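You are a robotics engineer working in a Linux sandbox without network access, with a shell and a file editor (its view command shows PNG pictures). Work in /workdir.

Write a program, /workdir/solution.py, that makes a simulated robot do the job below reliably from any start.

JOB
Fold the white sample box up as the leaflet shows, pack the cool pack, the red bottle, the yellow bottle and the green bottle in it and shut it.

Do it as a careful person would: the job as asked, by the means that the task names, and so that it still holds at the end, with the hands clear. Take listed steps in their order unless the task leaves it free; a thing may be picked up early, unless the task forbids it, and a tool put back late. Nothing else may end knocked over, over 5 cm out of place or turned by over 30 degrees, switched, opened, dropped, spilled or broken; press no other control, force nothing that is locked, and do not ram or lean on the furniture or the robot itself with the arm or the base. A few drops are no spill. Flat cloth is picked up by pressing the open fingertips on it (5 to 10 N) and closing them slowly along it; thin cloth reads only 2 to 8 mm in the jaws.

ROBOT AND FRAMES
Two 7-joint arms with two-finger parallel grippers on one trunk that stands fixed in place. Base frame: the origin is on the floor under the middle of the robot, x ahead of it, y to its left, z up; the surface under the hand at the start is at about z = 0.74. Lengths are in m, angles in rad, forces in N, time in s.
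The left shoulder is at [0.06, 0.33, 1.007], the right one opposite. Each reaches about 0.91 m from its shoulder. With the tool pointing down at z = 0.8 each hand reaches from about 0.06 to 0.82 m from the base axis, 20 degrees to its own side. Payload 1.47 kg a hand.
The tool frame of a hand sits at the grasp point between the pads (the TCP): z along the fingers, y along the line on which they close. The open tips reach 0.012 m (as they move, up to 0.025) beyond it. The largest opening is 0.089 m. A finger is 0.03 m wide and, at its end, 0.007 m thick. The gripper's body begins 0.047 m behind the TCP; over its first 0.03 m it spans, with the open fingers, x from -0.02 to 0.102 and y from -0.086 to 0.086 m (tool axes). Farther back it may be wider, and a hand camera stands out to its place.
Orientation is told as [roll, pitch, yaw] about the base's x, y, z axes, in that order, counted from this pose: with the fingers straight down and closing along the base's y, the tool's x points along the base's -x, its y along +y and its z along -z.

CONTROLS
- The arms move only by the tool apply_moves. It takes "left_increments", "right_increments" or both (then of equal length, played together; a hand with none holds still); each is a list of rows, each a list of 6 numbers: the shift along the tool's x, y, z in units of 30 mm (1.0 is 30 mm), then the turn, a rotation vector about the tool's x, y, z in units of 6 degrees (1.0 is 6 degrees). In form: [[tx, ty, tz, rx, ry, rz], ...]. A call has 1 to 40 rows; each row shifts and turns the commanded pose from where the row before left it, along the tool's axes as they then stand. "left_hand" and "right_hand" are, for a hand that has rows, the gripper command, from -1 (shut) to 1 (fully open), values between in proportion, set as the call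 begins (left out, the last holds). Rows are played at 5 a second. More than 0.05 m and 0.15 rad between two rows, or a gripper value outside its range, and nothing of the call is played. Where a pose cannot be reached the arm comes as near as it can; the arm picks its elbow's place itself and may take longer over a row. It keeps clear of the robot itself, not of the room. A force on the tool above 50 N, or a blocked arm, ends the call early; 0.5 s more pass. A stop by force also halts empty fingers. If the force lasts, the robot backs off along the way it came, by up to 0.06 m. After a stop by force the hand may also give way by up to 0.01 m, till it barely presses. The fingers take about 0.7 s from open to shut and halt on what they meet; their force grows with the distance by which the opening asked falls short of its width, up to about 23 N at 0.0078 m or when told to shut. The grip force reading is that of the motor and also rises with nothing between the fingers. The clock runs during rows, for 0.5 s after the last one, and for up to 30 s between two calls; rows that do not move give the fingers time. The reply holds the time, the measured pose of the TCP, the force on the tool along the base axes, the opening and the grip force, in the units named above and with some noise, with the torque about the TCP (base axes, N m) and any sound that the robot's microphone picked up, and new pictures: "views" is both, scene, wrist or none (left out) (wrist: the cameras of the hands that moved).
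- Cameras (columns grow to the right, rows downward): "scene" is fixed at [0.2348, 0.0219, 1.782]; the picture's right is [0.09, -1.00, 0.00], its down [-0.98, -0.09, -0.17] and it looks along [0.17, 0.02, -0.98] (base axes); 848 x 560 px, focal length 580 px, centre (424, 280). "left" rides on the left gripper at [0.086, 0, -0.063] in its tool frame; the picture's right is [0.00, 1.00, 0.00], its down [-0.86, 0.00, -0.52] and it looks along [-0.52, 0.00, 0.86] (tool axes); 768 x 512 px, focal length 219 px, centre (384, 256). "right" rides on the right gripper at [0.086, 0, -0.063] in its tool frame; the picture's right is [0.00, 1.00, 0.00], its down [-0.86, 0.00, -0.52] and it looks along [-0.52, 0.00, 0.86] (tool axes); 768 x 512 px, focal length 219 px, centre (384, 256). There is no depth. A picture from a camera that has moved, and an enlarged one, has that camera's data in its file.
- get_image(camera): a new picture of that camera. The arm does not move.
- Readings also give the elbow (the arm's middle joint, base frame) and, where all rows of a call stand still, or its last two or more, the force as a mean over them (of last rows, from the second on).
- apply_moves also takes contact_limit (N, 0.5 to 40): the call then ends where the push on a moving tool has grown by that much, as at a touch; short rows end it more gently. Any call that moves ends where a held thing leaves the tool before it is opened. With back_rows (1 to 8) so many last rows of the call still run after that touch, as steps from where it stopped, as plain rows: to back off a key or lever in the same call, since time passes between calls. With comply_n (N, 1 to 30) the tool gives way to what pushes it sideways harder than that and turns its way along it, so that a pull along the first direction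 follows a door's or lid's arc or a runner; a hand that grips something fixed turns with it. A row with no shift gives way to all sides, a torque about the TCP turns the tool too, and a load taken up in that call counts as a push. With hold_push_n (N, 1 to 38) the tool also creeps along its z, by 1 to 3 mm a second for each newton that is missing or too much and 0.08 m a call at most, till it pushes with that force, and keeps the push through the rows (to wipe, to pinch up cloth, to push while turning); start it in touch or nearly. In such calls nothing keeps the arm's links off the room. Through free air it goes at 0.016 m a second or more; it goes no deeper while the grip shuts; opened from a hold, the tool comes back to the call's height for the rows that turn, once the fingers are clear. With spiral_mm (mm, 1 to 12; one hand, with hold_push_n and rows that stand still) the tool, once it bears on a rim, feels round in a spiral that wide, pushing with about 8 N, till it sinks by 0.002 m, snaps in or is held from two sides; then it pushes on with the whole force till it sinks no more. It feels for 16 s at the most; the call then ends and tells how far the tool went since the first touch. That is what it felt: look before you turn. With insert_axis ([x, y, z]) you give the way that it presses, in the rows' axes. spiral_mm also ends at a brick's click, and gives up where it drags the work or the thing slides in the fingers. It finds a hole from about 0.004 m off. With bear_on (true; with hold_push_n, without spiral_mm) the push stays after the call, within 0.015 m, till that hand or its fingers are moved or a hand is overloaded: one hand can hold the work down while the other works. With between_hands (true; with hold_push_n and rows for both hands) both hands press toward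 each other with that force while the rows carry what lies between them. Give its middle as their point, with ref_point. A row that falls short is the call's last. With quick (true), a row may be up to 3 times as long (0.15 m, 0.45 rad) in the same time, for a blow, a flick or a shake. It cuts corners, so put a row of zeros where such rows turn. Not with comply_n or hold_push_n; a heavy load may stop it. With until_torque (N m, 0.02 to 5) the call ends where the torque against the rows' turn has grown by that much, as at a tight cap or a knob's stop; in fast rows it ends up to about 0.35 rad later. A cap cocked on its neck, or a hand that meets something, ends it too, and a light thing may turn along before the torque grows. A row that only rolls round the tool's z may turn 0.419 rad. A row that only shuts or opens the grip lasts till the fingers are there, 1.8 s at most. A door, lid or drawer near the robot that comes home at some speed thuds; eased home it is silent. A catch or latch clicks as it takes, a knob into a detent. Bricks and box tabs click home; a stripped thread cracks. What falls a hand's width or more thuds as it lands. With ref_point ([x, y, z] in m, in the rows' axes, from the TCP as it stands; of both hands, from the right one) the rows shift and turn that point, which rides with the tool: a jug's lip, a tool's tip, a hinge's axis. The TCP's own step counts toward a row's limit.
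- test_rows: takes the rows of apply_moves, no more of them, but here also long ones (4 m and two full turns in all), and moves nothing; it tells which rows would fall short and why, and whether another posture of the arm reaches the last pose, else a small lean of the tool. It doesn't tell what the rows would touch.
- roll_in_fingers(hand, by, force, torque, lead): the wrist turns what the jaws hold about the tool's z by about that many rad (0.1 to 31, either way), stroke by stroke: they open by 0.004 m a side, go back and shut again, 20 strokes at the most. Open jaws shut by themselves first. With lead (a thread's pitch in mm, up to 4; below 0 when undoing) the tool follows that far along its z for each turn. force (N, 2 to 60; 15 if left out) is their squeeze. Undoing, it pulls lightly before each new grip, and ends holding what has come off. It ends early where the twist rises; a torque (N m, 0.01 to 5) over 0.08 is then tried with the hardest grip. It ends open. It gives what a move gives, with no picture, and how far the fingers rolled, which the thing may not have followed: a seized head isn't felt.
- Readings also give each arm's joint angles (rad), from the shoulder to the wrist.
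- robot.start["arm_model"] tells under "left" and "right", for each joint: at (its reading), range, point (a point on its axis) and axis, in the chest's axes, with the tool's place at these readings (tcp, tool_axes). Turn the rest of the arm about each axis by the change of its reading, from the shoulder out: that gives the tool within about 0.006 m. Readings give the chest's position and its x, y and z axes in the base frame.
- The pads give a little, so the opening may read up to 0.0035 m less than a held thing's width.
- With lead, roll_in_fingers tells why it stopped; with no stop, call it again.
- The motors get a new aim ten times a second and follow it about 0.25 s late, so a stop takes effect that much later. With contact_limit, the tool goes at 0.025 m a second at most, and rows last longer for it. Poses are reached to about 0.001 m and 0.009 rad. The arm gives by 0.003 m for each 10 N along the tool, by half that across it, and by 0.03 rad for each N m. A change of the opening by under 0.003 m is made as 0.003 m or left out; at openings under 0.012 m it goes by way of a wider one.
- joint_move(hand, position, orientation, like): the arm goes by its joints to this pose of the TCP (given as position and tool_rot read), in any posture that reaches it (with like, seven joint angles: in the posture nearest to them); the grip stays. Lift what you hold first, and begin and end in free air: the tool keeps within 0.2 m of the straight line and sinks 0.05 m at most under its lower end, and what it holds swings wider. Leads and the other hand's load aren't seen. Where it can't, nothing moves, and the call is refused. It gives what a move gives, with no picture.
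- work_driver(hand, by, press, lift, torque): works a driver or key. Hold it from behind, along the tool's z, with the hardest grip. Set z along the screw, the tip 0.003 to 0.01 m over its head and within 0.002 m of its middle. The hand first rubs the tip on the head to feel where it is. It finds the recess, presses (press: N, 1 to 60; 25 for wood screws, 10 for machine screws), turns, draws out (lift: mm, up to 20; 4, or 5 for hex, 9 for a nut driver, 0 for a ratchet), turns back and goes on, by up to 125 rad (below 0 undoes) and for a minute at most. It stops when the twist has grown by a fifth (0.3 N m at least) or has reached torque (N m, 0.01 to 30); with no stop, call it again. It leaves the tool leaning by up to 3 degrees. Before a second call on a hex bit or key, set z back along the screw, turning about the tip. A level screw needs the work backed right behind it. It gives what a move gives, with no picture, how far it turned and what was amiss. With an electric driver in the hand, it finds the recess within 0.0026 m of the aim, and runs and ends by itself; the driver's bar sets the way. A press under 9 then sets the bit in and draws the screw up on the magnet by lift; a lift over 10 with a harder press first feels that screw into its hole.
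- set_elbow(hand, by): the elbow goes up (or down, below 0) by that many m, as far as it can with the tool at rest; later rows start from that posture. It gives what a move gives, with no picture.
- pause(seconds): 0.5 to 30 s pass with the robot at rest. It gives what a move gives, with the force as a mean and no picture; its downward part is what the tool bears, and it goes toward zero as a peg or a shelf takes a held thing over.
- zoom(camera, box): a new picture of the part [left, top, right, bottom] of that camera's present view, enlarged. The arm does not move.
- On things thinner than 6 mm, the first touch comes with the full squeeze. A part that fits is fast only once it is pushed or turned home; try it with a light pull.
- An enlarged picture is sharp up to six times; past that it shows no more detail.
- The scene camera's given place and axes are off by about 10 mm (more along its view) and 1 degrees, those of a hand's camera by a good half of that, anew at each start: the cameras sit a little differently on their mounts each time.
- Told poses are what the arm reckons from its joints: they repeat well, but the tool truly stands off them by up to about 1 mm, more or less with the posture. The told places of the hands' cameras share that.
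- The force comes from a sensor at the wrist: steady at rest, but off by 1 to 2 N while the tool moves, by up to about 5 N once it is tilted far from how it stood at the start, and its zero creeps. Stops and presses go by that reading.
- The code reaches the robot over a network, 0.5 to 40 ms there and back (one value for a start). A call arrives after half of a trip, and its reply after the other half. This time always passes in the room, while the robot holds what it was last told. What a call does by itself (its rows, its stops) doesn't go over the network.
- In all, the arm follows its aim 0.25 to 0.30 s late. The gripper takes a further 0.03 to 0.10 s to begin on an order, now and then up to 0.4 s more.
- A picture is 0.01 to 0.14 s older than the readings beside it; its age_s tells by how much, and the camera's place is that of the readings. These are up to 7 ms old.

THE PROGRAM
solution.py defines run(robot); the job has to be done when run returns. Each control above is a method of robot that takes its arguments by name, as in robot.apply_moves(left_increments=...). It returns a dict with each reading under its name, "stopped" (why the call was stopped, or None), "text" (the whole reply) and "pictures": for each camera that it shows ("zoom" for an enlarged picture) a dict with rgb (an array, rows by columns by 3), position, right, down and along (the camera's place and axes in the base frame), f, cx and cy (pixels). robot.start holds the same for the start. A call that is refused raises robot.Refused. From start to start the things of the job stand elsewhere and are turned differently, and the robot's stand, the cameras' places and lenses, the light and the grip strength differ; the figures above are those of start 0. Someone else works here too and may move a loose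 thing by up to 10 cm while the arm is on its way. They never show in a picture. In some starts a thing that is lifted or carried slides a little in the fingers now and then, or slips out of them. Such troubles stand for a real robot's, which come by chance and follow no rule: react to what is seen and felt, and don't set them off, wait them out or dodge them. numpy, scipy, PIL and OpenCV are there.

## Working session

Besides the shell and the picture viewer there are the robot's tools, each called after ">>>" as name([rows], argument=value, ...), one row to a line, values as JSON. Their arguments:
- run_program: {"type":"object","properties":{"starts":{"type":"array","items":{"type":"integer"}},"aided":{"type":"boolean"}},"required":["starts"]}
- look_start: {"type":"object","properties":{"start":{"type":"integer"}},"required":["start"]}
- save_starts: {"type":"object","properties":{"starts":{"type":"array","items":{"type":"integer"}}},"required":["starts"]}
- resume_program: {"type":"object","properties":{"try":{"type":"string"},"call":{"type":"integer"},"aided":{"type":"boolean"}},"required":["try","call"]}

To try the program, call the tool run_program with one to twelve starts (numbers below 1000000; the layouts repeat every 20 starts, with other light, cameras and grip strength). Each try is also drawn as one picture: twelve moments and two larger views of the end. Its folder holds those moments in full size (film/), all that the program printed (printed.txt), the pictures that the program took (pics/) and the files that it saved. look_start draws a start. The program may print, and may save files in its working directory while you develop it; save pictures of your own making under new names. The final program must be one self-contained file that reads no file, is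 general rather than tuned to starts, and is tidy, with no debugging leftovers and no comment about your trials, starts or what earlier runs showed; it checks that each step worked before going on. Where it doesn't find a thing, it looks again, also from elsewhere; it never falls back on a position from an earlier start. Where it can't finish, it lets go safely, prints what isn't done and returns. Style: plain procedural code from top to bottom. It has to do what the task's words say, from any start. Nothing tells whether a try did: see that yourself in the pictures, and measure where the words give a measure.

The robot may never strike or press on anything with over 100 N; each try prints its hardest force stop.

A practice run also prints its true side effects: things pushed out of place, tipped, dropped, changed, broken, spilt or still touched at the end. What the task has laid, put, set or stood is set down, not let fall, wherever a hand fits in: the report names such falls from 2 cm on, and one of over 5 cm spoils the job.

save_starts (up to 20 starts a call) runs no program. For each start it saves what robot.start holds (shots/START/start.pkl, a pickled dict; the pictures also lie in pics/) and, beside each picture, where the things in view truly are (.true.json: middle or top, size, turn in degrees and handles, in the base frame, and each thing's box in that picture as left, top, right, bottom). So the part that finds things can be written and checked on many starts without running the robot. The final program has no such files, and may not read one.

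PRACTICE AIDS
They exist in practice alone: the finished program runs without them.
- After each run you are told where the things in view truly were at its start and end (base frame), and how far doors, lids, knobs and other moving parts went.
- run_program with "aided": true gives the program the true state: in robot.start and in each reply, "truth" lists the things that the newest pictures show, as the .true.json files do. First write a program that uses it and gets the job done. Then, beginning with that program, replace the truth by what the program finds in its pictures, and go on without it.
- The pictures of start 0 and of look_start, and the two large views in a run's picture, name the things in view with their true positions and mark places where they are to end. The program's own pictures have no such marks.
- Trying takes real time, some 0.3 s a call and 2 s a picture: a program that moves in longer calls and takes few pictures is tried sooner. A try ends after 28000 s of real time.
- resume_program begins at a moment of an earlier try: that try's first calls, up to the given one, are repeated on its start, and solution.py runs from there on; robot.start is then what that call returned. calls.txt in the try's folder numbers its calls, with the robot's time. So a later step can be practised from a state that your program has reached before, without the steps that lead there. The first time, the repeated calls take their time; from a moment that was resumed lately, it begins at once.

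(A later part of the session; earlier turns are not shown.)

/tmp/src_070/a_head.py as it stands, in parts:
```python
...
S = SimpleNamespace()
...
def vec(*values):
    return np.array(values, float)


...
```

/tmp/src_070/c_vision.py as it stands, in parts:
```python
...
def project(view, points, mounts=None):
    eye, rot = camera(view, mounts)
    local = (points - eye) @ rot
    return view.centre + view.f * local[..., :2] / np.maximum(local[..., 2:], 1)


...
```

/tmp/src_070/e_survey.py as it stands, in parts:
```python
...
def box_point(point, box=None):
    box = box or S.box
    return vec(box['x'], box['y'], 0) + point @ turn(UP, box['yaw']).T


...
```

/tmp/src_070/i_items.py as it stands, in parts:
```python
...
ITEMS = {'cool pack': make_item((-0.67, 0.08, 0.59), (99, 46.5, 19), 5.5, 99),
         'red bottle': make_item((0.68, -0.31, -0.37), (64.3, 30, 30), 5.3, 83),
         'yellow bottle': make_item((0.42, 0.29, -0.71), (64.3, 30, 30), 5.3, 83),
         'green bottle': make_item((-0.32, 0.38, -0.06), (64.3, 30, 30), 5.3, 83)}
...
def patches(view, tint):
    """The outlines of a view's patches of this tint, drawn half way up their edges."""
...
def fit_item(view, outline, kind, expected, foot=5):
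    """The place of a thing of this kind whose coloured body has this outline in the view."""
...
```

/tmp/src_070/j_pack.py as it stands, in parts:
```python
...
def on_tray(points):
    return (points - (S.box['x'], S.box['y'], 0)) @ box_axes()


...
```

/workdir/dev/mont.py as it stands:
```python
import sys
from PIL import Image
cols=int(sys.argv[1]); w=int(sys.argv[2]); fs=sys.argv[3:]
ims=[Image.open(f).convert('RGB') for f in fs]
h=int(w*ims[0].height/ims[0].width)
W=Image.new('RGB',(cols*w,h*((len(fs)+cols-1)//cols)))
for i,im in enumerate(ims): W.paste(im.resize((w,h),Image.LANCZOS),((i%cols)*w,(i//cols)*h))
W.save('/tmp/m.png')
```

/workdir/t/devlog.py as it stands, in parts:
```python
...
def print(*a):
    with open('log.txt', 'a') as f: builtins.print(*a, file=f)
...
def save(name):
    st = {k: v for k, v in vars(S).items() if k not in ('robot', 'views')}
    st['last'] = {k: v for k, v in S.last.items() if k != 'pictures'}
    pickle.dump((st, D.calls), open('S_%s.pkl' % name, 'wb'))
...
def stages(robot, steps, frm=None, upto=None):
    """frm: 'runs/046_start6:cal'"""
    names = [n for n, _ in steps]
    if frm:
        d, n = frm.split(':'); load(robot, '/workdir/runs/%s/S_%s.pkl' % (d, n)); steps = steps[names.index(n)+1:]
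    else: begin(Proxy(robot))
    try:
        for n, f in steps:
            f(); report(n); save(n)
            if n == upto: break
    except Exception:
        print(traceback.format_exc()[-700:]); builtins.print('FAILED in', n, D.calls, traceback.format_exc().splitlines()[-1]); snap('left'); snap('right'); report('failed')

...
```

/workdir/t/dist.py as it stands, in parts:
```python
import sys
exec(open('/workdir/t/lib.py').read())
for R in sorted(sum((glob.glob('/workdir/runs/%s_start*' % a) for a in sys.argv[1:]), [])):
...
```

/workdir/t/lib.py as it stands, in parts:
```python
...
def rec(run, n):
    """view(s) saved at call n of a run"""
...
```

>>> run_program(starts=[26,28,30,32,33,34,35,36], aided=true)

```text
start 26: the program ran to its end; ended at 736 s after 375 calls; force stops 0; side effects: none; picture: runs/070_start26/film.png
truly, at the start (base frame, m): white sample box middle [0.473, 0.152, 0.741], turned -4.0 degrees; cool pack middle [0.52, -0.296, 0.758], turned -68.0 degrees; white sample box inside top [0.473, 0.154, 0.743], turned -4.0 degrees; red bottle middle [0.421, -0.214, 0.763], turned -68.0 degrees; yellow bottle middle [0.477, -0.191, 0.763], turned -68.0 degrees; green bottle middle [0.532, -0.168, 0.763], turned -68.0 degrees; white sample board middle [0.497, -0.24, 0.744], turned -68.0 degrees; white sample box front wall middle [0.466, 0.061, 0.741], turned to -0.0 degrees (shut 90.0, open 0.0); white sample box wall top middle [0.465, 0.037, 0.741], turned to -0.0 degrees (shut 90.0, open 0.0); white sample box inner wall middle [0.463, 0.012, 0.741], turned to 0.0 degrees (shut 90.0, open 0.0); white sample box left front ear middle [0.349, 0.067, 0.741], turned to -0.0 degrees (shut 90.0, open 0.0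); white sample box left side middle [0.355, 0.16, 0.741], turned to 0.0 degrees (shut 90.0, open 0.0); white sample box back wall middle [0.479, 0.243, 0.741], turned to -0.0 degrees (shut 90.0, open 0.0); white sample box right front ear middle [0.584, 0.051, 0.741], turned to -0.0 degrees (shut 90.0, open 0.0); white sample box right side middle [0.591, 0.144, 0.741], turned to 0.0 degrees (shut 90.0, open 0.0); white sample box left back ear middle [0.361, 0.25, 0.741], turned to 0.0 degrees (shut 90.0, open 0.0)
truly, at the end (base frame, m): white sample box inside top [0.424, 0.226, 0.743], turned -93.0 degrees; white sample box right lid wing middle [0.422, 0.133, 0.769], turned to 87.4 degrees (shut 90.0, open 0.0); white sample box left lid wing middle [0.432, 0.318, 0.769], turned to 87.2 degrees (shut 90.0, open 0.0); white sample box right side middle [0.417, 0.129, 0.763], turned to 89.5 degrees (shut 90.0, open 0.0); white sample box left side middle [0.428, 0.323, 0.763], turned to 89.0 degrees (shut 90.0, open 0.0); white sample box lid middle [0.43, 0.225, 0.785], turned to 92.4 degrees (shut 90.0, open 0.0); white sample box wall top middle [0.357, 0.23, 0.785], turned to 86.2 degrees (shut 90.0, open 0.0); white sample box back wall middle [0.493, 0.222, 0.763], turned to 87.0 degrees (shut 90.0, open 0.0); white sample box inner wall middle [0.361, 0.229, 0.764], turned to 92.8 degrees (shut 90.0, open 0.0); white sample box front wall middle [0.354, 0.23, 0.763], turned to 89.3 degrees (shut 90.0, open 0.0); white sample board middle [0.497, -0.24, 0.744], turned -68.0 degrees; blue work t-shirt middle [0.705, 0.668, 0.784], its own corners (two of the hem, then the upper outer ends) [[0.799, 0.677, 0.745], [0.694, 0.649, 0.742], [0.785, 0.797,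 0.752], [0.774, 0.608, 0.741]], the middle of its top edge [0.594, 0.7, 0.745], 12% lying open
truly, parts that move: white sample box front wall turns from 90 (shut) to 0 (open) degrees: -0 at the start, -0 to 91.7 on the way, 89.3 at the end; white sample box wall top turns from 90 (shut) to 0 (open) degrees: -0 at the start, -0 to 97.6 on the way, 86.2 at the end; white sample box inner wall turns from 90 (shut) to 0 (open) degrees: 0 at the start, 0 to 100.9 on the way, 92.8 at the end; white sample box left front ear turns from 90 (shut) to 0 (open) degrees: -0 at the start, -20 to 167 on the way, 89.5 at the end; white sample box left side turns from 90 (shut) to 0 (open) degrees: 0 at the start, 0 to 144 on the way, 89 at the end; white sample box back wall turns from 90 (shut) to 0 (open) degrees: -0 at the start, -0.4 to 90.6 on the way, 87 at the end; white sample box right front ear turns from 90 (shut) to 0 (open) degrees: -0 at the start, -11.6 to 166.7 on the way, 89.5 at the end; white sample box right side turns from 90 (shut) to 0 (open) degrees: 0 at the start, 0 to 140.4 on the way, 89.5 at the end

start 28: the program ran to its end; ended at 770 s after 387 calls; force stops 0; side effects: none; picture: runs/070_start28/film.png
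truly, at the start (base frame, m): white sample box middle [0.495, 0.306, 0.741], turned -20.0 degrees; cool pack middle [0.424, -0.1, 0.758], turned 134.0 degrees; white sample box inside top [0.496, 0.308, 0.743], turned -20.0 degrees; red bottle middle [0.546, -0.141, 0.763], turned 134.0 degrees; yellow bottle middle [0.503, -0.182, 0.763], turned 134.0 degrees; green bottle middle [0.459, -0.224, 0.763], turned 134.0 degrees; white sample box inner wall middle [0.448, 0.174, 0.741], turned to 0.0 degrees (shut 90.0, open 0.0); white sample box wall top middle [0.456, 0.197, 0.741], turned to -0.0 degrees (shut 90.0, open 0.0); white sample box front wall middle [0.465, 0.221, 0.741], turned to -0.0 degrees (shut 90.0, open 0.0); white sample box left front ear middle [0.353, 0.258, 0.741], turned to -0.0 degrees (shut 90.0, open 0.0); white sample board middle [0.466, -0.144, 0.744], turned 134.0 degrees; white sample box right front ear middle [0.575, 0.179, 0.741], turned to -0.0 degrees (shut 90.0, open 0.0); white sample box left side middle [0.384, 0.346, 0.741], turned to 0.0 degrees (shut 90.0, open 0.0); white sample box right side middle [0.606, 0.266, 0.741], turned to 0.0 degrees (shut 90.0, open 0.0); white sample box back wall middle [0.526, 0.392, 0.741], turned to -0.0 degrees (shut 90.0, open 0.0); white sample box left back ear middle [0.414, 0.431, 0.741], turned to 0.0 degrees (shut 90.0, open 0.0)
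truly, at the end (base frame, m): white sample box inside top [0.389, 0.245, 0.743], turned -94.0 degrees; white sample box right lid wing middle [0.385, 0.152, 0.769], turned to 87.4 degrees (shut 90.0, open 0.0); white sample box left lid wing middle [0.397, 0.337, 0.769], turned to 87.2 degrees (shut 90.0, open 0.0); white sample box right side middle [0.381, 0.148, 0.763], turned to 89.6 degrees (shut 90.0, open 0.0); white sample box left side middle [0.393, 0.342, 0.763], turned to 89.0 degrees (shut 90.0, open 0.0); white sample box lid middle [0.394, 0.244, 0.785], turned to 92.3 degrees (shut 90.0, open 0.0); white sample box wall top middle [0.321, 0.249, 0.785], turned to 87.5 degrees (shut 90.0, open 0.0); white sample box back wall middle [0.457, 0.24, 0.763], turned to 86.9 degrees (shut 90.0, open 0.0); white sample box lid flap middle [0.329, 0.249, 0.769], turned to 87.0 degrees (shut 90.0, open 0.0); white sample box inner wall middle [0.325, 0.249, 0.764], turned to 91.6 degrees (shut 90.0, open 0.0); white sample box front wall middle [0.318, 0.25, 0.763], turned to 89.3 degrees (shut 90.0, open 0.0); white sample board middle [0.466, -0.144, 0.744], turned 134.0 degrees
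truly, parts that move: white sample box inner wall turns from 90 (shut) to 0 (open) degrees: 0 at the start, 0 to 104.3 on the way, 91.6 at the end; white sample box wall top turns from 90 (shut) to 0 (open) degrees: -0 at the start, -0 to 97.7 on the way, 87.5 at the end; white sample box front wall turns from 90 (shut) to 0 (open) degrees: -0 at the start, -0 to 91.7 on the way, 89.3 at the end; white sample box left front ear turns from 90 (shut) to 0 (open) degrees: -0 at the start, -16.9 to 168.6 on the way, 89.5 at the end; white sample box right front ear turns from 90 (shut) to 0 (open) degrees: -0 at the start, -11.8 to 167.7 on the way, 89.5 at the end; white sample box left side turns from 90 (shut) to 0 (open) degrees: 0 at the start, 0 to 142.6 on the way, 89 at the end; white sample box right side turns from 90 (shut) to 0 (open) degrees: 0 at the start, 0 to 140.5 on the way, 89.6 at the end; white sample box back wall turns from 90 (shut) to 0 (open) degrees: -0 at the start, -0.3 to 90.6 on the way, 86.9 at the end

start 30: the program ran to its end; ended at 748 s after 387 calls; force stops 0; side effects: none; picture: runs/070_start30/film.png
truly, at the start (base frame, m): white sample box middle [0.419, 0.331, 0.741], turned -102.0 degrees; cool pack middle [0.487, -0.048, 0.758], turned 77.0 degrees; white sample box inside top [0.42, 0.331, 0.743], turned -102.0 degrees; red bottle middle [0.519, -0.172, 0.763], turned 77.0 degrees; yellow bottle middle [0.461, -0.158, 0.763], turned 77.0 degrees; green bottle middle [0.402, -0.145, 0.763], turned 77.0 degrees; white sample box right side middle [0.393, 0.216, 0.741], turned to 0.0 degrees (shut 90.0, open 0.0); white sample box right back ear middle [0.481, 0.196, 0.741], turned to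 0.0 degrees (shut 90.0, open 0.0); white sample board middle [0.473, -0.106, 0.744], turned 77.0 degrees; white sample box right front ear middle [0.303, 0.236, 0.741], turned to -0.0 degrees (shut 90.0, open 0.0); white sample box back wall middle [0.507, 0.311, 0.741], turned to -0.0 degrees (shut 90.0, open 0.0); white sample box right lid wing middle [0.57, 0.187, 0.741], turned to 0.0 degrees (shut 90.0, open 0.0); white sample box front wall middle [0.33, 0.35, 0.741], turned to -0.0 degrees (shut 90.0, open 0.0); white sample box lid middle [0.591, 0.293, 0.741], turned to 0.0 degrees (shut 90.0, open 0.0); white sample box wall top middle [0.306, 0.356, 0.741], turned to -0.0 degrees (shut 90.0, open 0.0); white sample box inner wall middle [0.282, 0.361, 0.741], turned to 0.0 degrees (shut 90.0, open 0.0)
truly, at the end (base frame, m): white sample box inside top [0.416, 0.229, 0.743], turned -92.0 degrees; white sample box left lid wing middle [0.421, 0.322, 0.77], turned to 87.2 degrees (shut 90.0, open 0.0); white sample box right lid wing middle [0.415, 0.136, 0.77], turned to 87.3 degrees (shut 90.0, open 0.0); white sample box left side middle [0.417, 0.326, 0.763], turned to 88.9 degrees (shut 90.0, open 0.0); white sample box right side middle [0.411, 0.132, 0.763], turned to 89.2 degrees (shut 90.0, open 0.0); white sample box lid middle [0.421, 0.229, 0.786], turned to 91.7 degrees (shut 90.0, open 0.0); white sample box wall top middle [0.348, 0.231, 0.785], turned to 85.1 degrees (shut 90.0, open 0.0); white sample box back wall middle [0.484, 0.227, 0.763], turned to 86.9 degrees (shut 90.0, open 0.0); white sample box lid flap middle [0.356, 0.231, 0.77], turned to 87.4 degrees (shut 90.0, open 0.0); white sample box inner wall middle [0.352,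 0.231, 0.764], turned to 93.9 degrees (shut 90.0, open 0.0); white sample box front wall middle [0.345, 0.231, 0.763], turned to 89.3 degrees (shut 90.0, open 0.0); white sample board middle [0.473, -0.106, 0.744], turned 77.0 degrees; box leaflet middle [0.817, -0.087, 0.873], turned -84.0 degrees
truly, parts that move: white sample box right side turns from 90 (shut) to 0 (open) degrees: 0 at the start, 0 to 140.4 on the way, 89.2 at the end; white sample box right back ear turns from 90 (shut) to 0 (open) degrees: 0 at the start, -11.5 to 172 on the way, 89.3 at the end; white sample box right front ear turns from 90 (shut) to 0 (open) degrees: -0 at the start, -11.6 to 166.8 on the way, 89.5 at the end; white sample box back wall turns from 90 (shut) to 0 (open) degrees: -0 at the start, -0.3 to 90.6 on the way, 86.9 at the end; white sample box right lid wing turns from 90 (shut) to 0 (open) degrees: 0 at the start, -0.1 to 104.5 on the way, 87.3 at the end; white sample box front wall turns from 90 (shut) to 0 (open) degrees: -0 at the start, -0 to 91.6 on the way, 89.3 at the end; white sample box lid turns from 90 (shut) to 0 (open) degrees: 0 at the start, -0.1 to 91.7 on the way, 91.7 at the end; white sample box wall top turns from 90 (shut) to 0 (open) degrees: -0 at the start, -0 to 96.9 on the way, 85.1 at the end

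start 32: the program ran to its end; ended at 770 s after 402 calls; force stops 0; side effects: none; picture: runs/070_start32/film.png
truly, at the start (base frame, m): white sample box middle [0.602, 0.259, 0.741], turned -110.0 degrees; cool pack middle [0.492, -0.124, 0.758], turned -77.0 degrees; white sample box inside top [0.604, 0.258, 0.743], turned -110.0 degrees; red bottle middle [0.408, -0.026, 0.763], turned -77.0 degrees; yellow bottle middle [0.467, -0.013, 0.763], turned -77.0 degrees; green bottle middle [0.525, 0.0, 0.763], turned -77.0 degrees; white sample box inner wall middle [0.471, 0.307, 0.741], turned to 0.0 degrees (shut 90.0, open 0.0); white sample box wall top middle [0.494, 0.299, 0.741], turned to -0.0 degrees (shut 90.0, open 0.0); white sample box front wall middle [0.517, 0.29, 0.741], turned to -0.0 degrees (shut 90.0, open 0.0); white sample box right front ear middle [0.474, 0.18, 0.741], turned to -0.0 degrees (shut 90.0, open 0.0); white sample box left front ear middle [0.556, 0.402, 0.741], turned to -0.0 degrees (shut 90.0, open 0.0); white sample board middle [0.479, -0.065, 0.744], turned -77.0 degrees; white sample box right side middle [0.561, 0.148, 0.741], turned to 0.0 degrees (shut 90.0, open 0.0); white sample box left side middle [0.643, 0.37, 0.741], turned to 0.0 degrees (shut 90.0, open 0.0); white sample box back wall middle [0.687, 0.228, 0.741], turned to -0.0 degrees (shut 90.0, open 0.0); white sample box right back ear middle [0.646, 0.117, 0.741], turned to 0.0 degrees (shut 90.0, open 0.0)
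truly, at the end (base frame, m): white sample box inside top [0.465, 0.225, 0.743], turned -91.0 degrees; white sample box right lid wing middle [0.466, 0.132, 0.77], turned to 87.2 degrees (shut 90.0, open 0.0); white sample box left lid wing middle [0.468, 0.317, 0.77], turned to 87.2 degrees (shut 90.0, open 0.0); white sample box right side middle [0.461, 0.128, 0.763], turned to 88.9 degrees (shut 90.0, open 0.0); white sample box left side middle [0.464, 0.322, 0.763], turned to 88.9 degrees (shut 90.0, open 0.0); white sample box lid middle [0.47, 0.225, 0.786], turned to 91.8 degrees (shut 90.0, open 0.0); white sample box wall top middle [0.397, 0.226, 0.785], turned to 83.6 degrees (shut 90.0, open 0.0); white sample box back wall middle [0.533, 0.224, 0.763], turned to 87.0 degrees (shut 90.0, open 0.0); white sample box inner wall middle [0.401, 0.226, 0.764], turned to 95.4 degrees (shut 90.0, open 0.0); white sample box front wall middle [0.394, 0.226, 0.763], turned to 89.3 degrees (shut 90.0, open 0.0); white sample board middle [0.479, -0.065, 0.744], turned -77.0 degrees
truly, parts that move: white sample box inner wall turns from 90 (shut) to 0 (open) degrees: 0 at the start, 0 to 109.2 on the way, 95.4 at the end; white sample box wall top turns from 90 (shut) to 0 (open) degrees: -0 at the start, -0 to 95 on the way, 83.6 at the end; white sample box front wall turns from 90 (shut) to 0 (open) degrees: -0 at the start, -0 to 91.7 on the way, 89.3 at the end; white sample box right front ear turns from 90 (shut) to 0 (open) degrees: -0 at the start, -10.8 to 166 on the way, 89.5 at the end; white sample box left front ear turns from 90 (shut) to 0 (open) degrees: -0 at the start, -17.7 to 169.4 on the way, 89.5 at the end; white sample box right side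 turns from 90 (shut) to 0 (open) degrees: 0 at the start, 0 to 140 on the way, 88.9 at the end; white sample box left side turns from 90 (shut) to 0 (open) degrees: 0 at the start, 0 to 143.1 on the way, 88.9 at the end; white sample box back wall turns from 90 (shut) to 0 (open) degrees: -0 at the start, -0.8 to 90.6 on the way, 87 at the end

start 33: the program ran to its end; ended at 758 s after 384 calls; force stops 0; side effects: none; picture: runs/070_start33/film.png
truly, at the start (base frame, m): white sample box middle [0.38, 0.171, 0.741], turned -113.0 degrees; cool pack middle [0.46, -0.122, 0.758], turned 43.0 degrees; white sample box inside top [0.382, 0.171, 0.743], turned -113.0 degrees; red bottle middle [0.417, -0.243, 0.763], turned 43.0 degrees; yellow bottle middle [0.376, -0.199, 0.763], turned 43.0 degrees; green bottle middle [0.336, -0.155, 0.763], turned 43.0 degrees; white sample box back wall middle [0.464, 0.136, 0.741], turned to -0.0 degrees (shut 90.0, open 0.0); white sample box right back ear middle [0.418, 0.028, 0.741], turned to 0.0 degrees (shut 90.0, open 0.0); white sample box lid middle [0.543, 0.104, 0.741], turned to 0.0 degrees (shut 90.0, open 0.0); white sample box right lid wing middle [0.504, 0.003, 0.741], turned to 0.0 degrees (shut 90.0, open 0.0); white sample box right side middle [0.335, 0.062, 0.741], turned to 0.0 degrees (shut 90.0, open 0.0); white sample box left back ear middle [0.509, 0.246, 0.741], turned to 0.0 degrees (shut 90.0, open 0.0); white sample box left lid wing middle [0.587, 0.202, 0.741], turned to 0.0 degrees (shut 90.0, open 0.0); white sample board middle [0.416, -0.163, 0.744], turned 43.0 degrees; white sample box left side middle [0.426, 0.28, 0.741], turned to 0.0 degrees (shut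 90.0, open 0.0); white sample box lid flap middle [0.618, 0.073, 0.741], turned to 0.0 degrees (shut 90.0, open 0.0)
truly, at the end (base frame, m): white sample box inside top [0.41, 0.225, 0.743], turned -93.0 degrees; white sample box left lid wing middle [0.417, 0.317, 0.769], turned to 87.2 degrees (shut 90.0, open 0.0); white sample box right lid wing middle [0.408, 0.132, 0.769], turned to 87.5 degrees (shut 90.0, open 0.0); white sample box left side middle [0.413, 0.322, 0.763], turned to 88.9 degrees (shut 90.0, open 0.0); white sample box right side middle [0.403, 0.128, 0.763], turned to 89.9 degrees (shut 90.0, open 0.0); white sample box lid middle [0.415, 0.224, 0.785], turned to 92.1 degrees (shut 90.0, open 0.0); white sample box wall top middle [0.342, 0.228, 0.785], turned to 84.3 degrees (shut 90.0, open 0.0); white sample box back wall middle [0.478, 0.221, 0.763], turned to 86.9 degrees (shut 90.0, open 0.0); white sample box lid flap middle [0.351, 0.228, 0.769], turned to 87.1 degrees (shut 90.0, open 0.0); white sample box inner wall middle [0.346, 0.228, 0.764], turned to 94.7 degrees (shut 90.0, open 0.0); white sample box front wall middle [0.339, 0.228, 0.763], turned to 89.3 degrees (shut 90.0, open 0.0); white sample board middle [0.416, -0.163, 0.744], turned 43.0 degrees; blue work t-shirt middle [0.605, 0.718, 0.784], its own corners (two of the hem, then the upper outer ends) [[0.699, 0.727, 0.745], [0.594, 0.699, 0.742], [0.685, 0.847, 0.752], [0.674, 0.658, 0.741]], the middle of its top edge [0.494, 0.75, 0.745], 12% lying open
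truly, parts that move: white sample box back wall turns from 90 (shut) to 0 (open) degrees: -0 at the start, -1 to 90.6 on the way, 86.9 at the end; white sample box right back ear turns from 90 (shut) to 0 (open) degrees: 0 at the start, -11 to 172 on the way, 89.3 at the end; white sample box lid turns from 90 (shut) to 0 (open) degrees: 0 at the start, -0.1 to 92.1 on the way, 92.1 at the end; white sample box right lid wing turns from 90 (shut) to 0 (open) degrees: 0 at the start, -0.5 to 104 on the way, 87.5 at the end; white sample box right side turns from 90 (shut) to 0 (open) degrees: 0 at the start, 0 to 140.2 on the way, 89.9 at the end; white sample box left back ear turns from 90 (shut) to 0 (open) degrees: 0 at the start, -15.1 to 172 on the way, 89.4 at the end; white sample box left lid wing turns from 90 (shut) to 0 (open) degrees: 0 at the start, -1 to 104.7 on the way, 87.2 at the end; white sample box left side turns from 90 (shut) to 0 (open) degrees: 0 at the start, 0 to 142.1 on the way, 88.9 at the end

start 34: the program ran to its end; ended at 783 s after 407 calls; force stops 0; side effects: none; picture: runs/070_start34/film.png
truly, at the start (base frame, m): white sample box middle [0.476, 0.152, 0.741], turned 84.0 degrees; cool pack middle [0.425, -0.122, 0.758], turned 6.0 degrees; white sample box inside top [0.474, 0.153, 0.743], turned 84.0 degrees; red bottle middle [0.318, -0.194, 0.763], turned 6.0 degrees; yellow bottle middle [0.312, -0.134, 0.763], turned 6.0 degrees; green bottle middle [0.305, -0.074, 0.763], turned 6.0 degrees; white sample box front wall middle [0.566, 0.142, 0.741], turned to -0.0 degrees (shut 90.0, open 0.0); white sample box wall top middle [0.591, 0.139, 0.741], turned to -0.0 degrees (shut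 90.0, open 0.0); white sample box inner wall middle [0.615, 0.137, 0.741], turned to 0.0 degrees (shut 90.0, open 0.0); white sample box right side middle [0.489, 0.27, 0.741], turned to 0.0 degrees (shut 90.0, open 0.0); white sample box right front ear middle [0.582, 0.259, 0.741], turned to -0.0 degrees (shut 90.0, open 0.0); white sample box back wall middle [0.386, 0.163, 0.741], turned to -0.0 degrees (shut 90.0, open 0.0); white sample box left side middle [0.463, 0.035, 0.741], turned to 0.0 degrees (shut 90.0, open 0.0); white sample box left front ear middle [0.555, 0.025, 0.741], turned to -0.0 degrees (shut 90.0, open 0.0); white sample box right back ear middle [0.4, 0.28, 0.741], turned to 0.0 degrees (shut 90.0, open 0.0); white sample box left back ear middle [0.373, 0.045, 0.741], turned to 0.0 degrees (shut 90.0, open 0.0)
truly, at the end (base frame, m): white sample box inside top [0.431, 0.223, 0.743], turned -94.0 degrees; white sample box right lid wing middle [0.428, 0.13, 0.77], turned to 87.4 degrees (shut 90.0, open 0.0); white sample box left lid wing middle [0.44, 0.315, 0.77], turned to 87.2 degrees (shut 90.0, open 0.0); white sample box right side middle [0.423, 0.127, 0.763], turned to 89.8 degrees (shut 90.0, open 0.0); white sample box left side middle [0.436, 0.32, 0.763], turned to 88.9 degrees (shut 90.0, open 0.0); white sample box lid middle [0.437, 0.223, 0.786], turned to 92.1 degrees (shut 90.0, open 0.0); white sample box wall top middle [0.364, 0.227, 0.785], turned to 84.2 degrees (shut 90.0, open 0.0); white sample box back wall middle [0.5, 0.218, 0.763], turned to 87.0 degrees (shut 90.0, open 0.0); white sample box lid flap middle [0.372, 0.227, 0.769], turned to 87.2 degrees (shut 90.0, open 0.0); white sample box inner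 wall middle [0.367, 0.227, 0.764], turned to 94.8 degrees (shut 90.0, open 0.0); white sample box front wall middle [0.36, 0.228, 0.763], turned to 89.3 degrees (shut 90.0, open 0.0); white sample board middle [0.365, -0.128, 0.744], turned 6.0 degrees; blue work t-shirt middle [0.605, 0.718, 0.784], its own corners (two of the hem, then the upper outer ends) [[0.699, 0.727, 0.745], [0.594, 0.699, 0.742], [0.685, 0.847, 0.752], [0.674, 0.658, 0.741]], the middle of its top edge [0.494, 0.75, 0.745], 12% lying open
truly, parts that move: white sample box front wall turns from 90 (shut) to 0 (open) degrees: -0 at the start, -0 to 91.7 on the way, 89.3 at the end; white sample box wall top turns from 90 (shut) to 0 (open) degrees: -0 at the start, -0 to 97.7 on the way, 84.2 at the end; white sample box inner wall turns from 90 (shut) to 0 (open) degrees: 0 at the start, 0 to 106.9 on the way, 94.8 at the end; white sample box right side turns from 90 (shut) to 0 (open) degrees: 0 at the start, 0 to 139.7 on the way, 89.8 at the end; white sample box right front ear turns from 90 (shut) to 0 (open) degrees: -0 at the start, -10.4 to 169.6 on the way, 89.5 at the end; white sample box back wall turns from 90 (shut) to 0 (open) degrees: -0 at the start, -0.1 to 90.6 on the way, 87 at the end; white sample box left side turns from 90 (shut) to 0 (open) degrees: 0 at the start, 0 to 142.4 on the way, 88.9 at the end; white sample box left front ear turns from 90 (shut) to 0 (open) degrees: -0 at the start, -16.4 to 170 on the way, 89.5 at the end

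start 35: the program ran to its end; ended at 730 s after 377 calls; force stops 0; side effects: none; picture: runs/070_start35/film.png
truly, at the start (base frame, m): white sample box middle [0.571, 0.177, 0.741], turned 20.0 degrees; cool pack middle [0.581, -0.122, 0.758], turned 49.0 degrees; white sample box inside top [0.571, 0.178, 0.743], turned 20.0 degrees; red bottle middle [0.551, -0.247, 0.763], turned 49.0 degrees; yellow bottle middle [0.506, -0.207, 0.763], turned 49.0 degrees; green bottle middle [0.461, -0.168, 0.763], turned 49.0 degrees; white sample box left side middle [0.461, 0.136, 0.741], turned to 0.0 degrees (shut 90.0, open 0.0); white sample box left front ear middle [0.493, 0.049, 0.741], turned to -0.0 degrees (shut 90.0, open 0.0); white sample box left back ear middle [0.43, 0.22, 0.741], turned to 0.0 degrees (shut 90.0, open 0.0); white sample box front wall middle [0.603, 0.092, 0.741], turned to -0.0 degrees (shut 90.0, open 0.0); white sample box wall top middle [0.612, 0.068, 0.741], turned to -0.0 degrees (shut 90.0, open 0.0); white sample box inner wall middle [0.62, 0.046, 0.741], turned to 0.0 degrees (shut 90.0, open 0.0); white sample box back wall middle [0.54, 0.262, 0.741], turned to -0.0 degrees (shut 90.0, open 0.0); white sample board middle [0.541, -0.167, 0.744], turned 49.0 degrees; white sample box left lid wing middle [0.408, 0.307, 0.741], turned to 0.0 degrees (shut 90.0, open 0.0); white sample box lid middle [0.51, 0.342, 0.741], turned to 0.0 degrees (shut 90.0, open 0.0)
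truly, at the end (base frame, m): white sample box inside top [0.426, 0.223, 0.743], turned -94.0 degrees; white sample box right lid wing middle [0.422, 0.131, 0.77], turned to 87.4 degrees (shut 90.0, open 0.0); white sample box left lid wing middle [0.434, 0.316, 0.77], turned to 87.2 degrees (shut 90.0, open 0.0); white sample box right side middle [0.417, 0.127, 0.763], turned to 89.5 degrees (shut 90.0, open 0.0); white sample box left side middle [0.43, 0.32, 0.763], turned to 88.9 degrees (shut 90.0, open 0.0); white sample box lid middle [0.431, 0.223, 0.786], turned to 92.0 degrees (shut 90.0, open 0.0); white sample box wall top middle [0.358, 0.228, 0.785], turned to 87.4 degrees (shut 90.0, open 0.0); white sample box back wall middle [0.494, 0.219, 0.763], turned to 87.0 degrees (shut 90.0, open 0.0); white sample box lid flap middle [0.366, 0.227, 0.769], turned to 87.3 degrees (shut 90.0, open 0.0); white sample box inner wall middle [0.362, 0.227, 0.764], turned to 91.6 degrees (shut 90.0, open 0.0); white sample box front wall middle [0.355, 0.228, 0.763], turned to 89.3 degrees (shut 90.0, open 0.0); white sample board middle [0.541, -0.167, 0.744], turned 49.0 degrees
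truly, parts that move: white sample box left side turns from 90 (shut) to 0 (open) degrees: 0 at the start, 0 to 144 on the way, 88.9 at the end; white sample box left front ear turns from 90 (shut) to 0 (open) degrees: -0 at the start, -20.2 to 169.4 on the way, 89.5 at the end; white sample box left back ear turns from 90 (shut) to 0 (open) degrees: 0 at the start, -20.2 to 172 on the way, 89.3 at the end; white sample box front wall turns from 90 (shut) to 0 (open) degrees: -0 at the start, -0 to 91.7 on the way, 89.3 at the end; white sample box wall top turns from 90 (shut) to 0 (open) degrees: -0 at the start, -0 to 97.5 on the way, 87.4 at the end; white sample box inner wall turns from 90 (shut) to 0 (open) degrees: 0 at the start, 0 to 109 on the way, 91.6 at the end; white sample box back wall turns from 90 (shut) to 0 (open) degrees: -0 at the start, -0.8 to 90.6 on the way, 87 at the end; white sample box left lid wing turns from 90 (shut) to 0 (open) degrees: 0 at the start, -0.3 to 104.9 on the way, 87.2 at the end

start 36: the program ran to its end; ended at 762 s after 387 calls; force stops 0; side effects: none; picture: runs/070_start36/film.png
truly, at the start (base frame, m): white sample box middle [0.554, 0.208, 0.741], turned -11.0 degrees; cool pack middle [0.429, -0.19, 0.758], turned -136.0 degrees; white sample box inside top [0.554, 0.21, 0.743], turned -11.0 degrees; red bottle middle [0.47, -0.068, 0.763], turned -136.0 degrees; yellow bottle middle [0.512, -0.111, 0.763], turned -136.0 degrees; green bottle middle [0.553, -0.155, 0.763], turned -136.0 degrees; white sample box left front ear middle [0.42, 0.141, 0.741], turned to -0.0 degrees (shut 90.0, open 0.0); white sample box left side middle [0.438, 0.232, 0.741], turned to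 0.0 degrees (shut 90.0, open 0.0); white sample board middle [0.473, -0.148, 0.744], turned -136.0 degrees; white sample box front wall middle [0.536, 0.119, 0.741], turned to -0.0 degrees (shut 90.0, open 0.0); white sample box wall top middle [0.531, 0.095, 0.741], turned to -0.0 degrees (shut 90.0, open 0.0); white sample box inner wall middle [0.526, 0.071, 0.741], turned to 0.0 degrees (shut 90.0, open 0.0); white sample box left back ear middle [0.456, 0.32, 0.741], turned to 0.0 degrees (shut 90.0, open 0.0); white sample box back wall middle [0.572, 0.297, 0.741], turned to -0.0 degrees (shut 90.0, open 0.0); white sample box right front ear middle [0.651, 0.094, 0.741], turned to -0.0 degrees (shut 90.0, open 0.0); white sample box right side middle [0.67, 0.185, 0.741], turned to 0.0 degrees (shut 90.0, open 0.0)
truly, at the end (base frame, m): white sample box middle [0.419, 0.226, 0.741], turned -94.0 degrees; white sample box inside top [0.42, 0.226, 0.743], turned -94.0 degrees; white sample box left lid wing middle [0.429, 0.319, 0.77], turned to 87.2 degrees (shut 90.0, open 0.0); white sample box right lid wing middle [0.416, 0.134, 0.77], turned to 87.4 degrees (shut 90.0, open 0.0); white sample box right side middle [0.412, 0.13, 0.763], turned to 89.5 degrees (shut 90.0, open 0.0); white sample box left side middle [0.425, 0.323, 0.763], turned to 88.9 degrees (shut 90.0, open 0.0); white sample box lid middle [0.426, 0.226, 0.786], turned to 91.8 degrees (shut 90.0, open 0.0); white sample box left front ear middle [0.358, 0.301, 0.763], turned to 89.5 degrees (shut 90.0, open 0.0); white sample box wall top middle [0.353, 0.231, 0.785], turned to 87.0 degrees (shut 90.0, open 0.0); white sample box back wall middle [0.489, 0.222, 0.763], turned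 to 86.9 degrees (shut 90.0, open 0.0); white sample box lid flap middle [0.361, 0.23, 0.77], turned to 87.4 degrees (shut 90.0, open 0.0); white sample box inner wall middle [0.356, 0.231, 0.764], turned to 92.0 degrees (shut 90.0, open 0.0); white sample box front wall middle [0.349, 0.231, 0.763], turned to 89.3 degrees (shut 90.0, open 0.0); white sample board middle [0.473, -0.148, 0.744], turned -136.0 degrees
truly, parts that move: white sample box left front ear turns from 90 (shut) to 0 (open) degrees: -0 at the start, -21.2 to 168.7 on the way, 89.5 at the end; white sample box left side turns from 90 (shut) to 0 (open) degrees: 0 at the start, 0 to 144.5 on the way, 88.9 at the end; white sample box front wall turns from 90 (shut) to 0 (open) degrees: -0 at the start, -0 to 91.7 on the way, 89.3 at the end; white sample box wall top turns from 90 (shut) to 0 (open) degrees: -0 at the start, -0 to 97.7 on the way, 87 at the end; white sample box inner wall turns from 90 (shut) to 0 (open) degrees: 0 at the start, 0 to 102.4 on the way, 92 at the end; white sample box left back ear turns from 90 (shut) to 0 (open) degrees: 0 at the start, -21.2 to 172 on the way, 89.3 at the end; white sample box back wall turns from 90 (shut) to 0 (open) degrees: -0 at the start, -0.2 to 90.6 on the way, 86.9 at the end; white sample box right front ear turns from 90 (shut) to 0 (open) degrees: -0 at the start, -8.1 to 166.9 on the way, 89.5 at the end
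```

```bash
cd /workdir; rm -rf /tmp/src_070; cp -r src /tmp/src_070; for d in runs/070_start*; do echo "== $d"; grep -E "TROUBLE|NOT DONE|miss|STOP|HEARD" $d/log.txt | cut -c1-130; done; python3 t/dist.py 070
```

```text
== runs/070_start26
   [20] STOP stopped in row 2 (left hand): the held thing left the tool; the commanded pose is now the 
   [172] HEARD click, click
[291] cool pack at [-54.    3.9   3. ] 90 miss 0.14 true [-53.4   4.3  13. ] -1 tilt 0
[308] red bottle at [-10.5   2.3   3. ] 90 miss 0.17 true [-10.2   1.9  18. ] 89 tilt 0
[325] yellow bottle at [24.3  2.1  3. ] 90 miss 0.21 true [24.9  2.  18. ] 91 tilt 0
[342] green bottle at [60.4  1.8  3. ] 88 miss 0.64 true [57.6  2.2 18. ] 89 tilt 0
   [363] STOP stopped in row 4 (left hand): the held thing left the tool; the commanded pose is now the 
== runs/070_start28
   [20] STOP stopped in row 2 (left hand): the held thing left the tool; the commanded pose is now the 
   [159] STOP stopped in row 4 (right hand): the held thing left the tool; the commanded pose is now the
   [183] HEARD click, click
[302] cool pack at [-55.4   2.    3. ] -90 miss 0.20 true [-53.5   1.5  13. ] -180 tilt 0
[319] red bottle at [-13.5   1.7   3. ] -90 miss 0.20 true [-12.6   1.4  18. ] -90 tilt 0
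   [331] STOP stopped in row 5 (right hand): the force on the tool changed by as much as was asked; the 
[336] yellow bottle at [21.3  1.6  3. ] -90 miss 0.22 true [22.   0.9 18. ] -90 tilt 0
[353] green bottle at [59.6  2.7  3. ] -89 miss 0.88 true [54.9  1.  18. ] -90 tilt 0
   [363] STOP stopped in row 4 (right hand): the held thing left the tool; the commanded pose is now the
   [379] STOP stopped in row 3 (left hand): the held thing left the tool; the commanded pose is now the 
== runs/070_start30
   [20] STOP stopped in row 2 (left hand): the held thing left the tool; the commanded pose is now the 
   [31] STOP stopped in row 2 (left hand): the held thing left the tool; the commanded pose is now the 
   [183] HEARD click, click
[302] cool pack at [-54.3   3.    3. ] -91 miss 0.45 true [-55.3   3.8  13. ] -180 tilt 0
[319] red bottle at [-11.    1.8   3. ] -91 miss 0.08 true [-11.2   2.2  18. ] -90 tilt 0
[336] yellow bottle at [23.6  2.1  3. ] -90 miss 0.18 true [22.7  2.3 18. ] -90 tilt 0
[353] green bottle at [59.8  1.5  3. ] -90 miss 0.62 true [56.9  2.  18. ] -90 tilt 0
   [374] STOP stopped in row 3 (left hand): the held thing left the tool; the commanded pose is now the 
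   [379] STOP stopped in row 3 (left hand): the held thing left the tool; the commanded pose is now the 
== runs/070_start32
   [20] STOP stopped in row 2 (left hand): the held thing left the tool; the commanded pose is now the 
   [41] STOP stopped in row 2 (left hand): the held thing left the tool; the commanded pose is now the 
   [193] HEARD click, click
   [305] STOP stopped in row 5 (right hand): the force on the tool changed by as much as was asked; the 
[310] cool pack at [-53.6   2.6   3. ] 90 miss 0.16 true [-53.7   2.5  13. ] 1 tilt 0
[331] red bottle at [-11.6   1.5   3. ] 90 miss 0.18 true [-11.7   0.5  18. ] 91 tilt 0
[352] yellow bottle at [22.2  2.8  3. ] 90 miss 0.27 true [22.5  2.2 18. ] 90 tilt 0
[369] green bottle at [58.8  0.7  3. ] 88 miss 0.71 true [54.3  1.5 18. ] 90 tilt 0
   [394] STOP stopped in row 3 (left hand): the held thing left the tool; the commanded pose is now the 
== runs/070_start33
   [19] STOP stopped in row 4 (left hand): the held thing left the tool; the commanded pose is now the 
   [31] STOP stopped in row 2 (left hand): the held thing left the tool; the commanded pose is now the 
   [158] STOP stopped in row 4 (right hand): the held thing left the tool; the commanded pose is now the
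   [172] HEARD click, click
[299] cool pack at [-53.5   3.    3. ] 90 miss 0.15 true [-54.2   4.   13. ] -180 tilt 0
[316] red bottle at [-11.3   0.5   3. ] -90 miss 0.12 true [-11.6   1.4  18. ] -90 tilt 0
   [328] STOP stopped in row 5 (right hand): the force on the tool changed by as much as was asked; the 
[333] yellow bottle at [23.   1.8  3. ] -90 miss 0.18 true [22.1  2.4 18. ] -90 tilt 0
[350] green bottle at [59.2  1.2  3. ] -89 miss 0.69 true [56.1  2.3 18. ] -90 tilt 0
   [360] STOP stopped in row 4 (right hand): the held thing left the tool; the commanded pose is now the
   [376] STOP stopped in row 3 (left hand): the held thing left the tool; the commanded pose is now the 
== runs/070_start34
   [20] STOP stopped in row 10 (left hand): the held thing left the tool; the commanded pose is now the
   [24] STOP stopped in row 2 (left hand): the held thing left the tool; the commanded pose is now the 
   [163] STOP stopped in row 3 (right hand): the held thing left the tool; the commanded pose is now the
   [179] HEARD click, click
   [289] STOP stopped in row 2 (right hand): the force on the tool changed by as much as was asked; the 
[289] TROUBLE the fingers do not get round the cool pack
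[299] cool pack at [318.4 -16.6   8. ] -169 miss 0.05 true [318.5 -16.2  18. ] 100 tilt 0
[299] t581 NOT DONE box 433 221 -94.2 seen 0.87 err [-0.5  0.2] -0.2 front 90/89 top 84/84 inner 95/95 back 39/? flap 55/54 ls 89/
[319] cool pack at [-53.6   2.4   3. ] -90 miss 0.12 true [-52.7   2.3  13. ] 0 tilt 0
[336] red bottle at [-14.1   1.5   3. ] 90 miss 0.19 true [-13.8   0.9  18. ] 90 tilt 0
[357] yellow bottle at [20.1  2.2  3. ] 92 miss 0.20 true [20.4  1.8 18. ] 91 tilt 0
[374] green bottle at [57.6  0.7  3. ] 89 miss 0.71 true [54.4  0.9 18. ] 90 tilt 0
   [390] STOP stopped in row 3 (right hand): the held thing left the tool; the commanded pose is now the
== runs/070_start35
   [21] STOP stopped in row 2 (left hand): the held thing left the tool; the commanded pose is now the 
   [149] STOP stopped in row 4 (right hand): the held thing left the tool; the commanded pose is now the
   [173] HEARD click, click
[292] cool pack at [-53.4   2.5   3. ] -90 miss 0.24 true [-52.7   3.5  13. ] -180 tilt 0
[309] red bottle at [-12.1  -0.    3. ] -90 miss 0.18 true [-12.5   1.5  18. ] -90 tilt 0
[326] yellow bottle at [20.1 -0.2  3. ] -90 miss 0.28 true [20.7  0.6 18. ] -90 tilt 0
[343] green bottle at [55.1  1.6  3. ] -89 miss 0.61 true [52.2  2.1 18. ] -90 tilt 0
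   [364] STOP stopped in row 5 (left hand): the held thing left the tool; the commanded pose is now the 
   [368] STOP stopped in row 6 (left hand): the held thing left the tool; the commanded pose is now the 
== runs/070_start36
   [20] STOP stopped in row 2 (left hand): the held thing left the tool; the commanded pose is now the 
   [159] STOP stopped in row 3 (right hand): the held thing left the tool; the commanded pose is now the
   [183] HEARD click, click
[302] cool pack at [-53.6   4.    3. ] -90 miss 0.15 true [-55.5   3.9  13. ] 0 tilt 0
[319] red bottle at [-9.2  1.9  3. ] 90 miss 0.17 true [-10.9   1.3  18. ] 90 tilt 0
[336] yellow bottle at [27.2  1.5  3. ] 89 miss 0.34 true [24.8  1.8 18. ] 90 tilt 0
[353] green bottle at [67.9  1.   3. ] 91 miss 0.79 true [60.1  2.4 18. ] 89 tilt 0
   [374] STOP stopped in row 6 (left hand): the held thing left the tool; the commanded pose is now the 
   [379] STOP stopped in row 3 (left hand): the held thing left the tool; the commanded pose is now the 
070_start26 []
070_start28 ['356-365 cool pack moved [-5.  2.  0.] (track:739<tuck_wings:1720)', '356-365 red bottle moved [-4.  1.  0.] (track:739<tuck_wings:1720)', '356-365 yellow bottle moved [-4.  1.  0.] (track:739<tuck_wings:1720)', '356-365 green bottle moved [-4.  1.  0.] (track:739<tuck_wings:1720)', 'box 23 find_blank:687<look:948<place_blank:941 left true [12.  19.9] 6.3 \n']
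070_start30 ['356-364 cool pack moved [-4.  1.  0.] (track:739<tuck_wings:1720)', 'box 23 find_blank:687<look:948<place_blank:941 left true [-19.8  -1. ] -8.']
070_start32 ['381-386 cool pack moved [-4.  1.  0.] (track:739<tuck_flap:1745<)', '381-386 red bottle moved [-5.  1.  0.] (track:739<tuck_flap:1745<)', '381-386 yellow bottle moved [-5.  1.  0.] (track:739<tuck_flap:1745<)', '381-386 green bottle moved [-5.  1.  0.] (track:739<tuck_flap:1745<)', 'box 23 find_blank:687<look:948<place_blank:941 left true [ 3.2 67.4] -26.8', 'box 33 find_blank:687<look:948<place_blank:941 left true [-5.3 23.7] -2.3 ']
070_start33 ['353-362 cool pack moved [-10.   2.   0.] (track:739<tuck_wings:1720)', '353-362 red bottle moved [-10.   2.   0.] (track:739<tuck_wings:1720)', '353-362 yellow bottle moved [-9.  1.  0.] (track:739<tuck_wings:1720)', '353-362 green bottle moved [-10.   2.   0.] (track:739<tuck_wings:1720)', '363-368 cool pack moved [-4.  1.  0.] (track:739<tuck_flap:1745<)', '363-368 yellow bottle moved [-4.  1.  0.] (track:739<tuck_flap:1745<)', 'box 23 find_blank:687<look:948<place_blank:941 left true [ 23.3 -22.1] -14']
070_start34 ['287-294 cool pack moved [-31.  27.   0.] (track:739<look_in:1654<lo)', 'box 27 find_blank:687<look:948<place_blank:941 left true [45.4 13.1] 27.3 ']
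070_start35 ['361-372 red bottle moved [-5.  1.  0.] (track:739<press_lid:1763<)', '361-372 yellow bottle moved [-5.  1.  0.] (track:739<press_lid:1763<)', '361-372 green bottle moved [-4.  1.  0.] (track:739<press_lid:1763<)', 'box 24 find_blank:687<look:948<place_blank:941 left true [15.7 -8.3] 6.1 \n']
070_start36 ['box 23 find_blank:687<look:948<place_blank:941 left true [26.9 20.8] 12.9 ', 'box 33 find_blank:687<look:948<place_blank:941 left true [15.   9.5] 7.0 \n']
```

```bash
cd /workdir; cat > /tmp/g.py <<'E'
exec(open('/workdir/t/lib.py').read())
ims=[]
for run,n in (('070_start36',353),('069_start25',382),('070_start28',353),('070_start26',342)):
    v = rec('/workdir/runs/'+run, n)[0]; S.mounts=v.d['mounts']; S.mount_doubt=2; v = rec('/workdir/runs/'+run, n)[0]; S.box=v.d['box']
    im = cv2.resize(v.rgb,None,fx=3,fy=3,interpolation=cv2.INTER_CUBIC)
    for o in patches(v, ITEMS['green bottle'].tint):
        cv2.polylines(im,[np.round(o*3).astype(np.int32)],True,(255,0,255),1)
        th = fit_item(v,o,ITEMS['green bottle'],None)
        if th: print(run, on_tray(th.at), th.miss)
    c = project(v, box_point(vec(20,0,20)))*3
    Image.fromarray(im).crop((c[0]-330,c[1]-250,c[0]+330,c[1]+250)).save('/tmp/g%s.png'%run); ims.append('/tmp/g%s.png'%run)
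import os; os.system('python3 /workdir/dev/mont.py 2 660 '+' '.join(ims))
E
python3 /tmp/g.py
```

```text
070_start36 [67.87  1.   -9.31] 0.7888614743711322
070_start36 [67.9   0.98 -9.38] 0.7940243662532395
069_start25 [ 69.35   1.27 -12.77] 0.8367466130979456
069_start25 [ 69.35   1.27 -12.77] 0.8367466130979456
070_start28 [59.62  2.73 -8.43] 0.8764114723092029
070_start28 [59.94  2.87 -9.11] 0.8757208195790133
070_start26 [60.38  1.79 -1.78] 0.6389085759661091
070_start26 [60.38  1.79 -1.78] 0.6389408426653465
```

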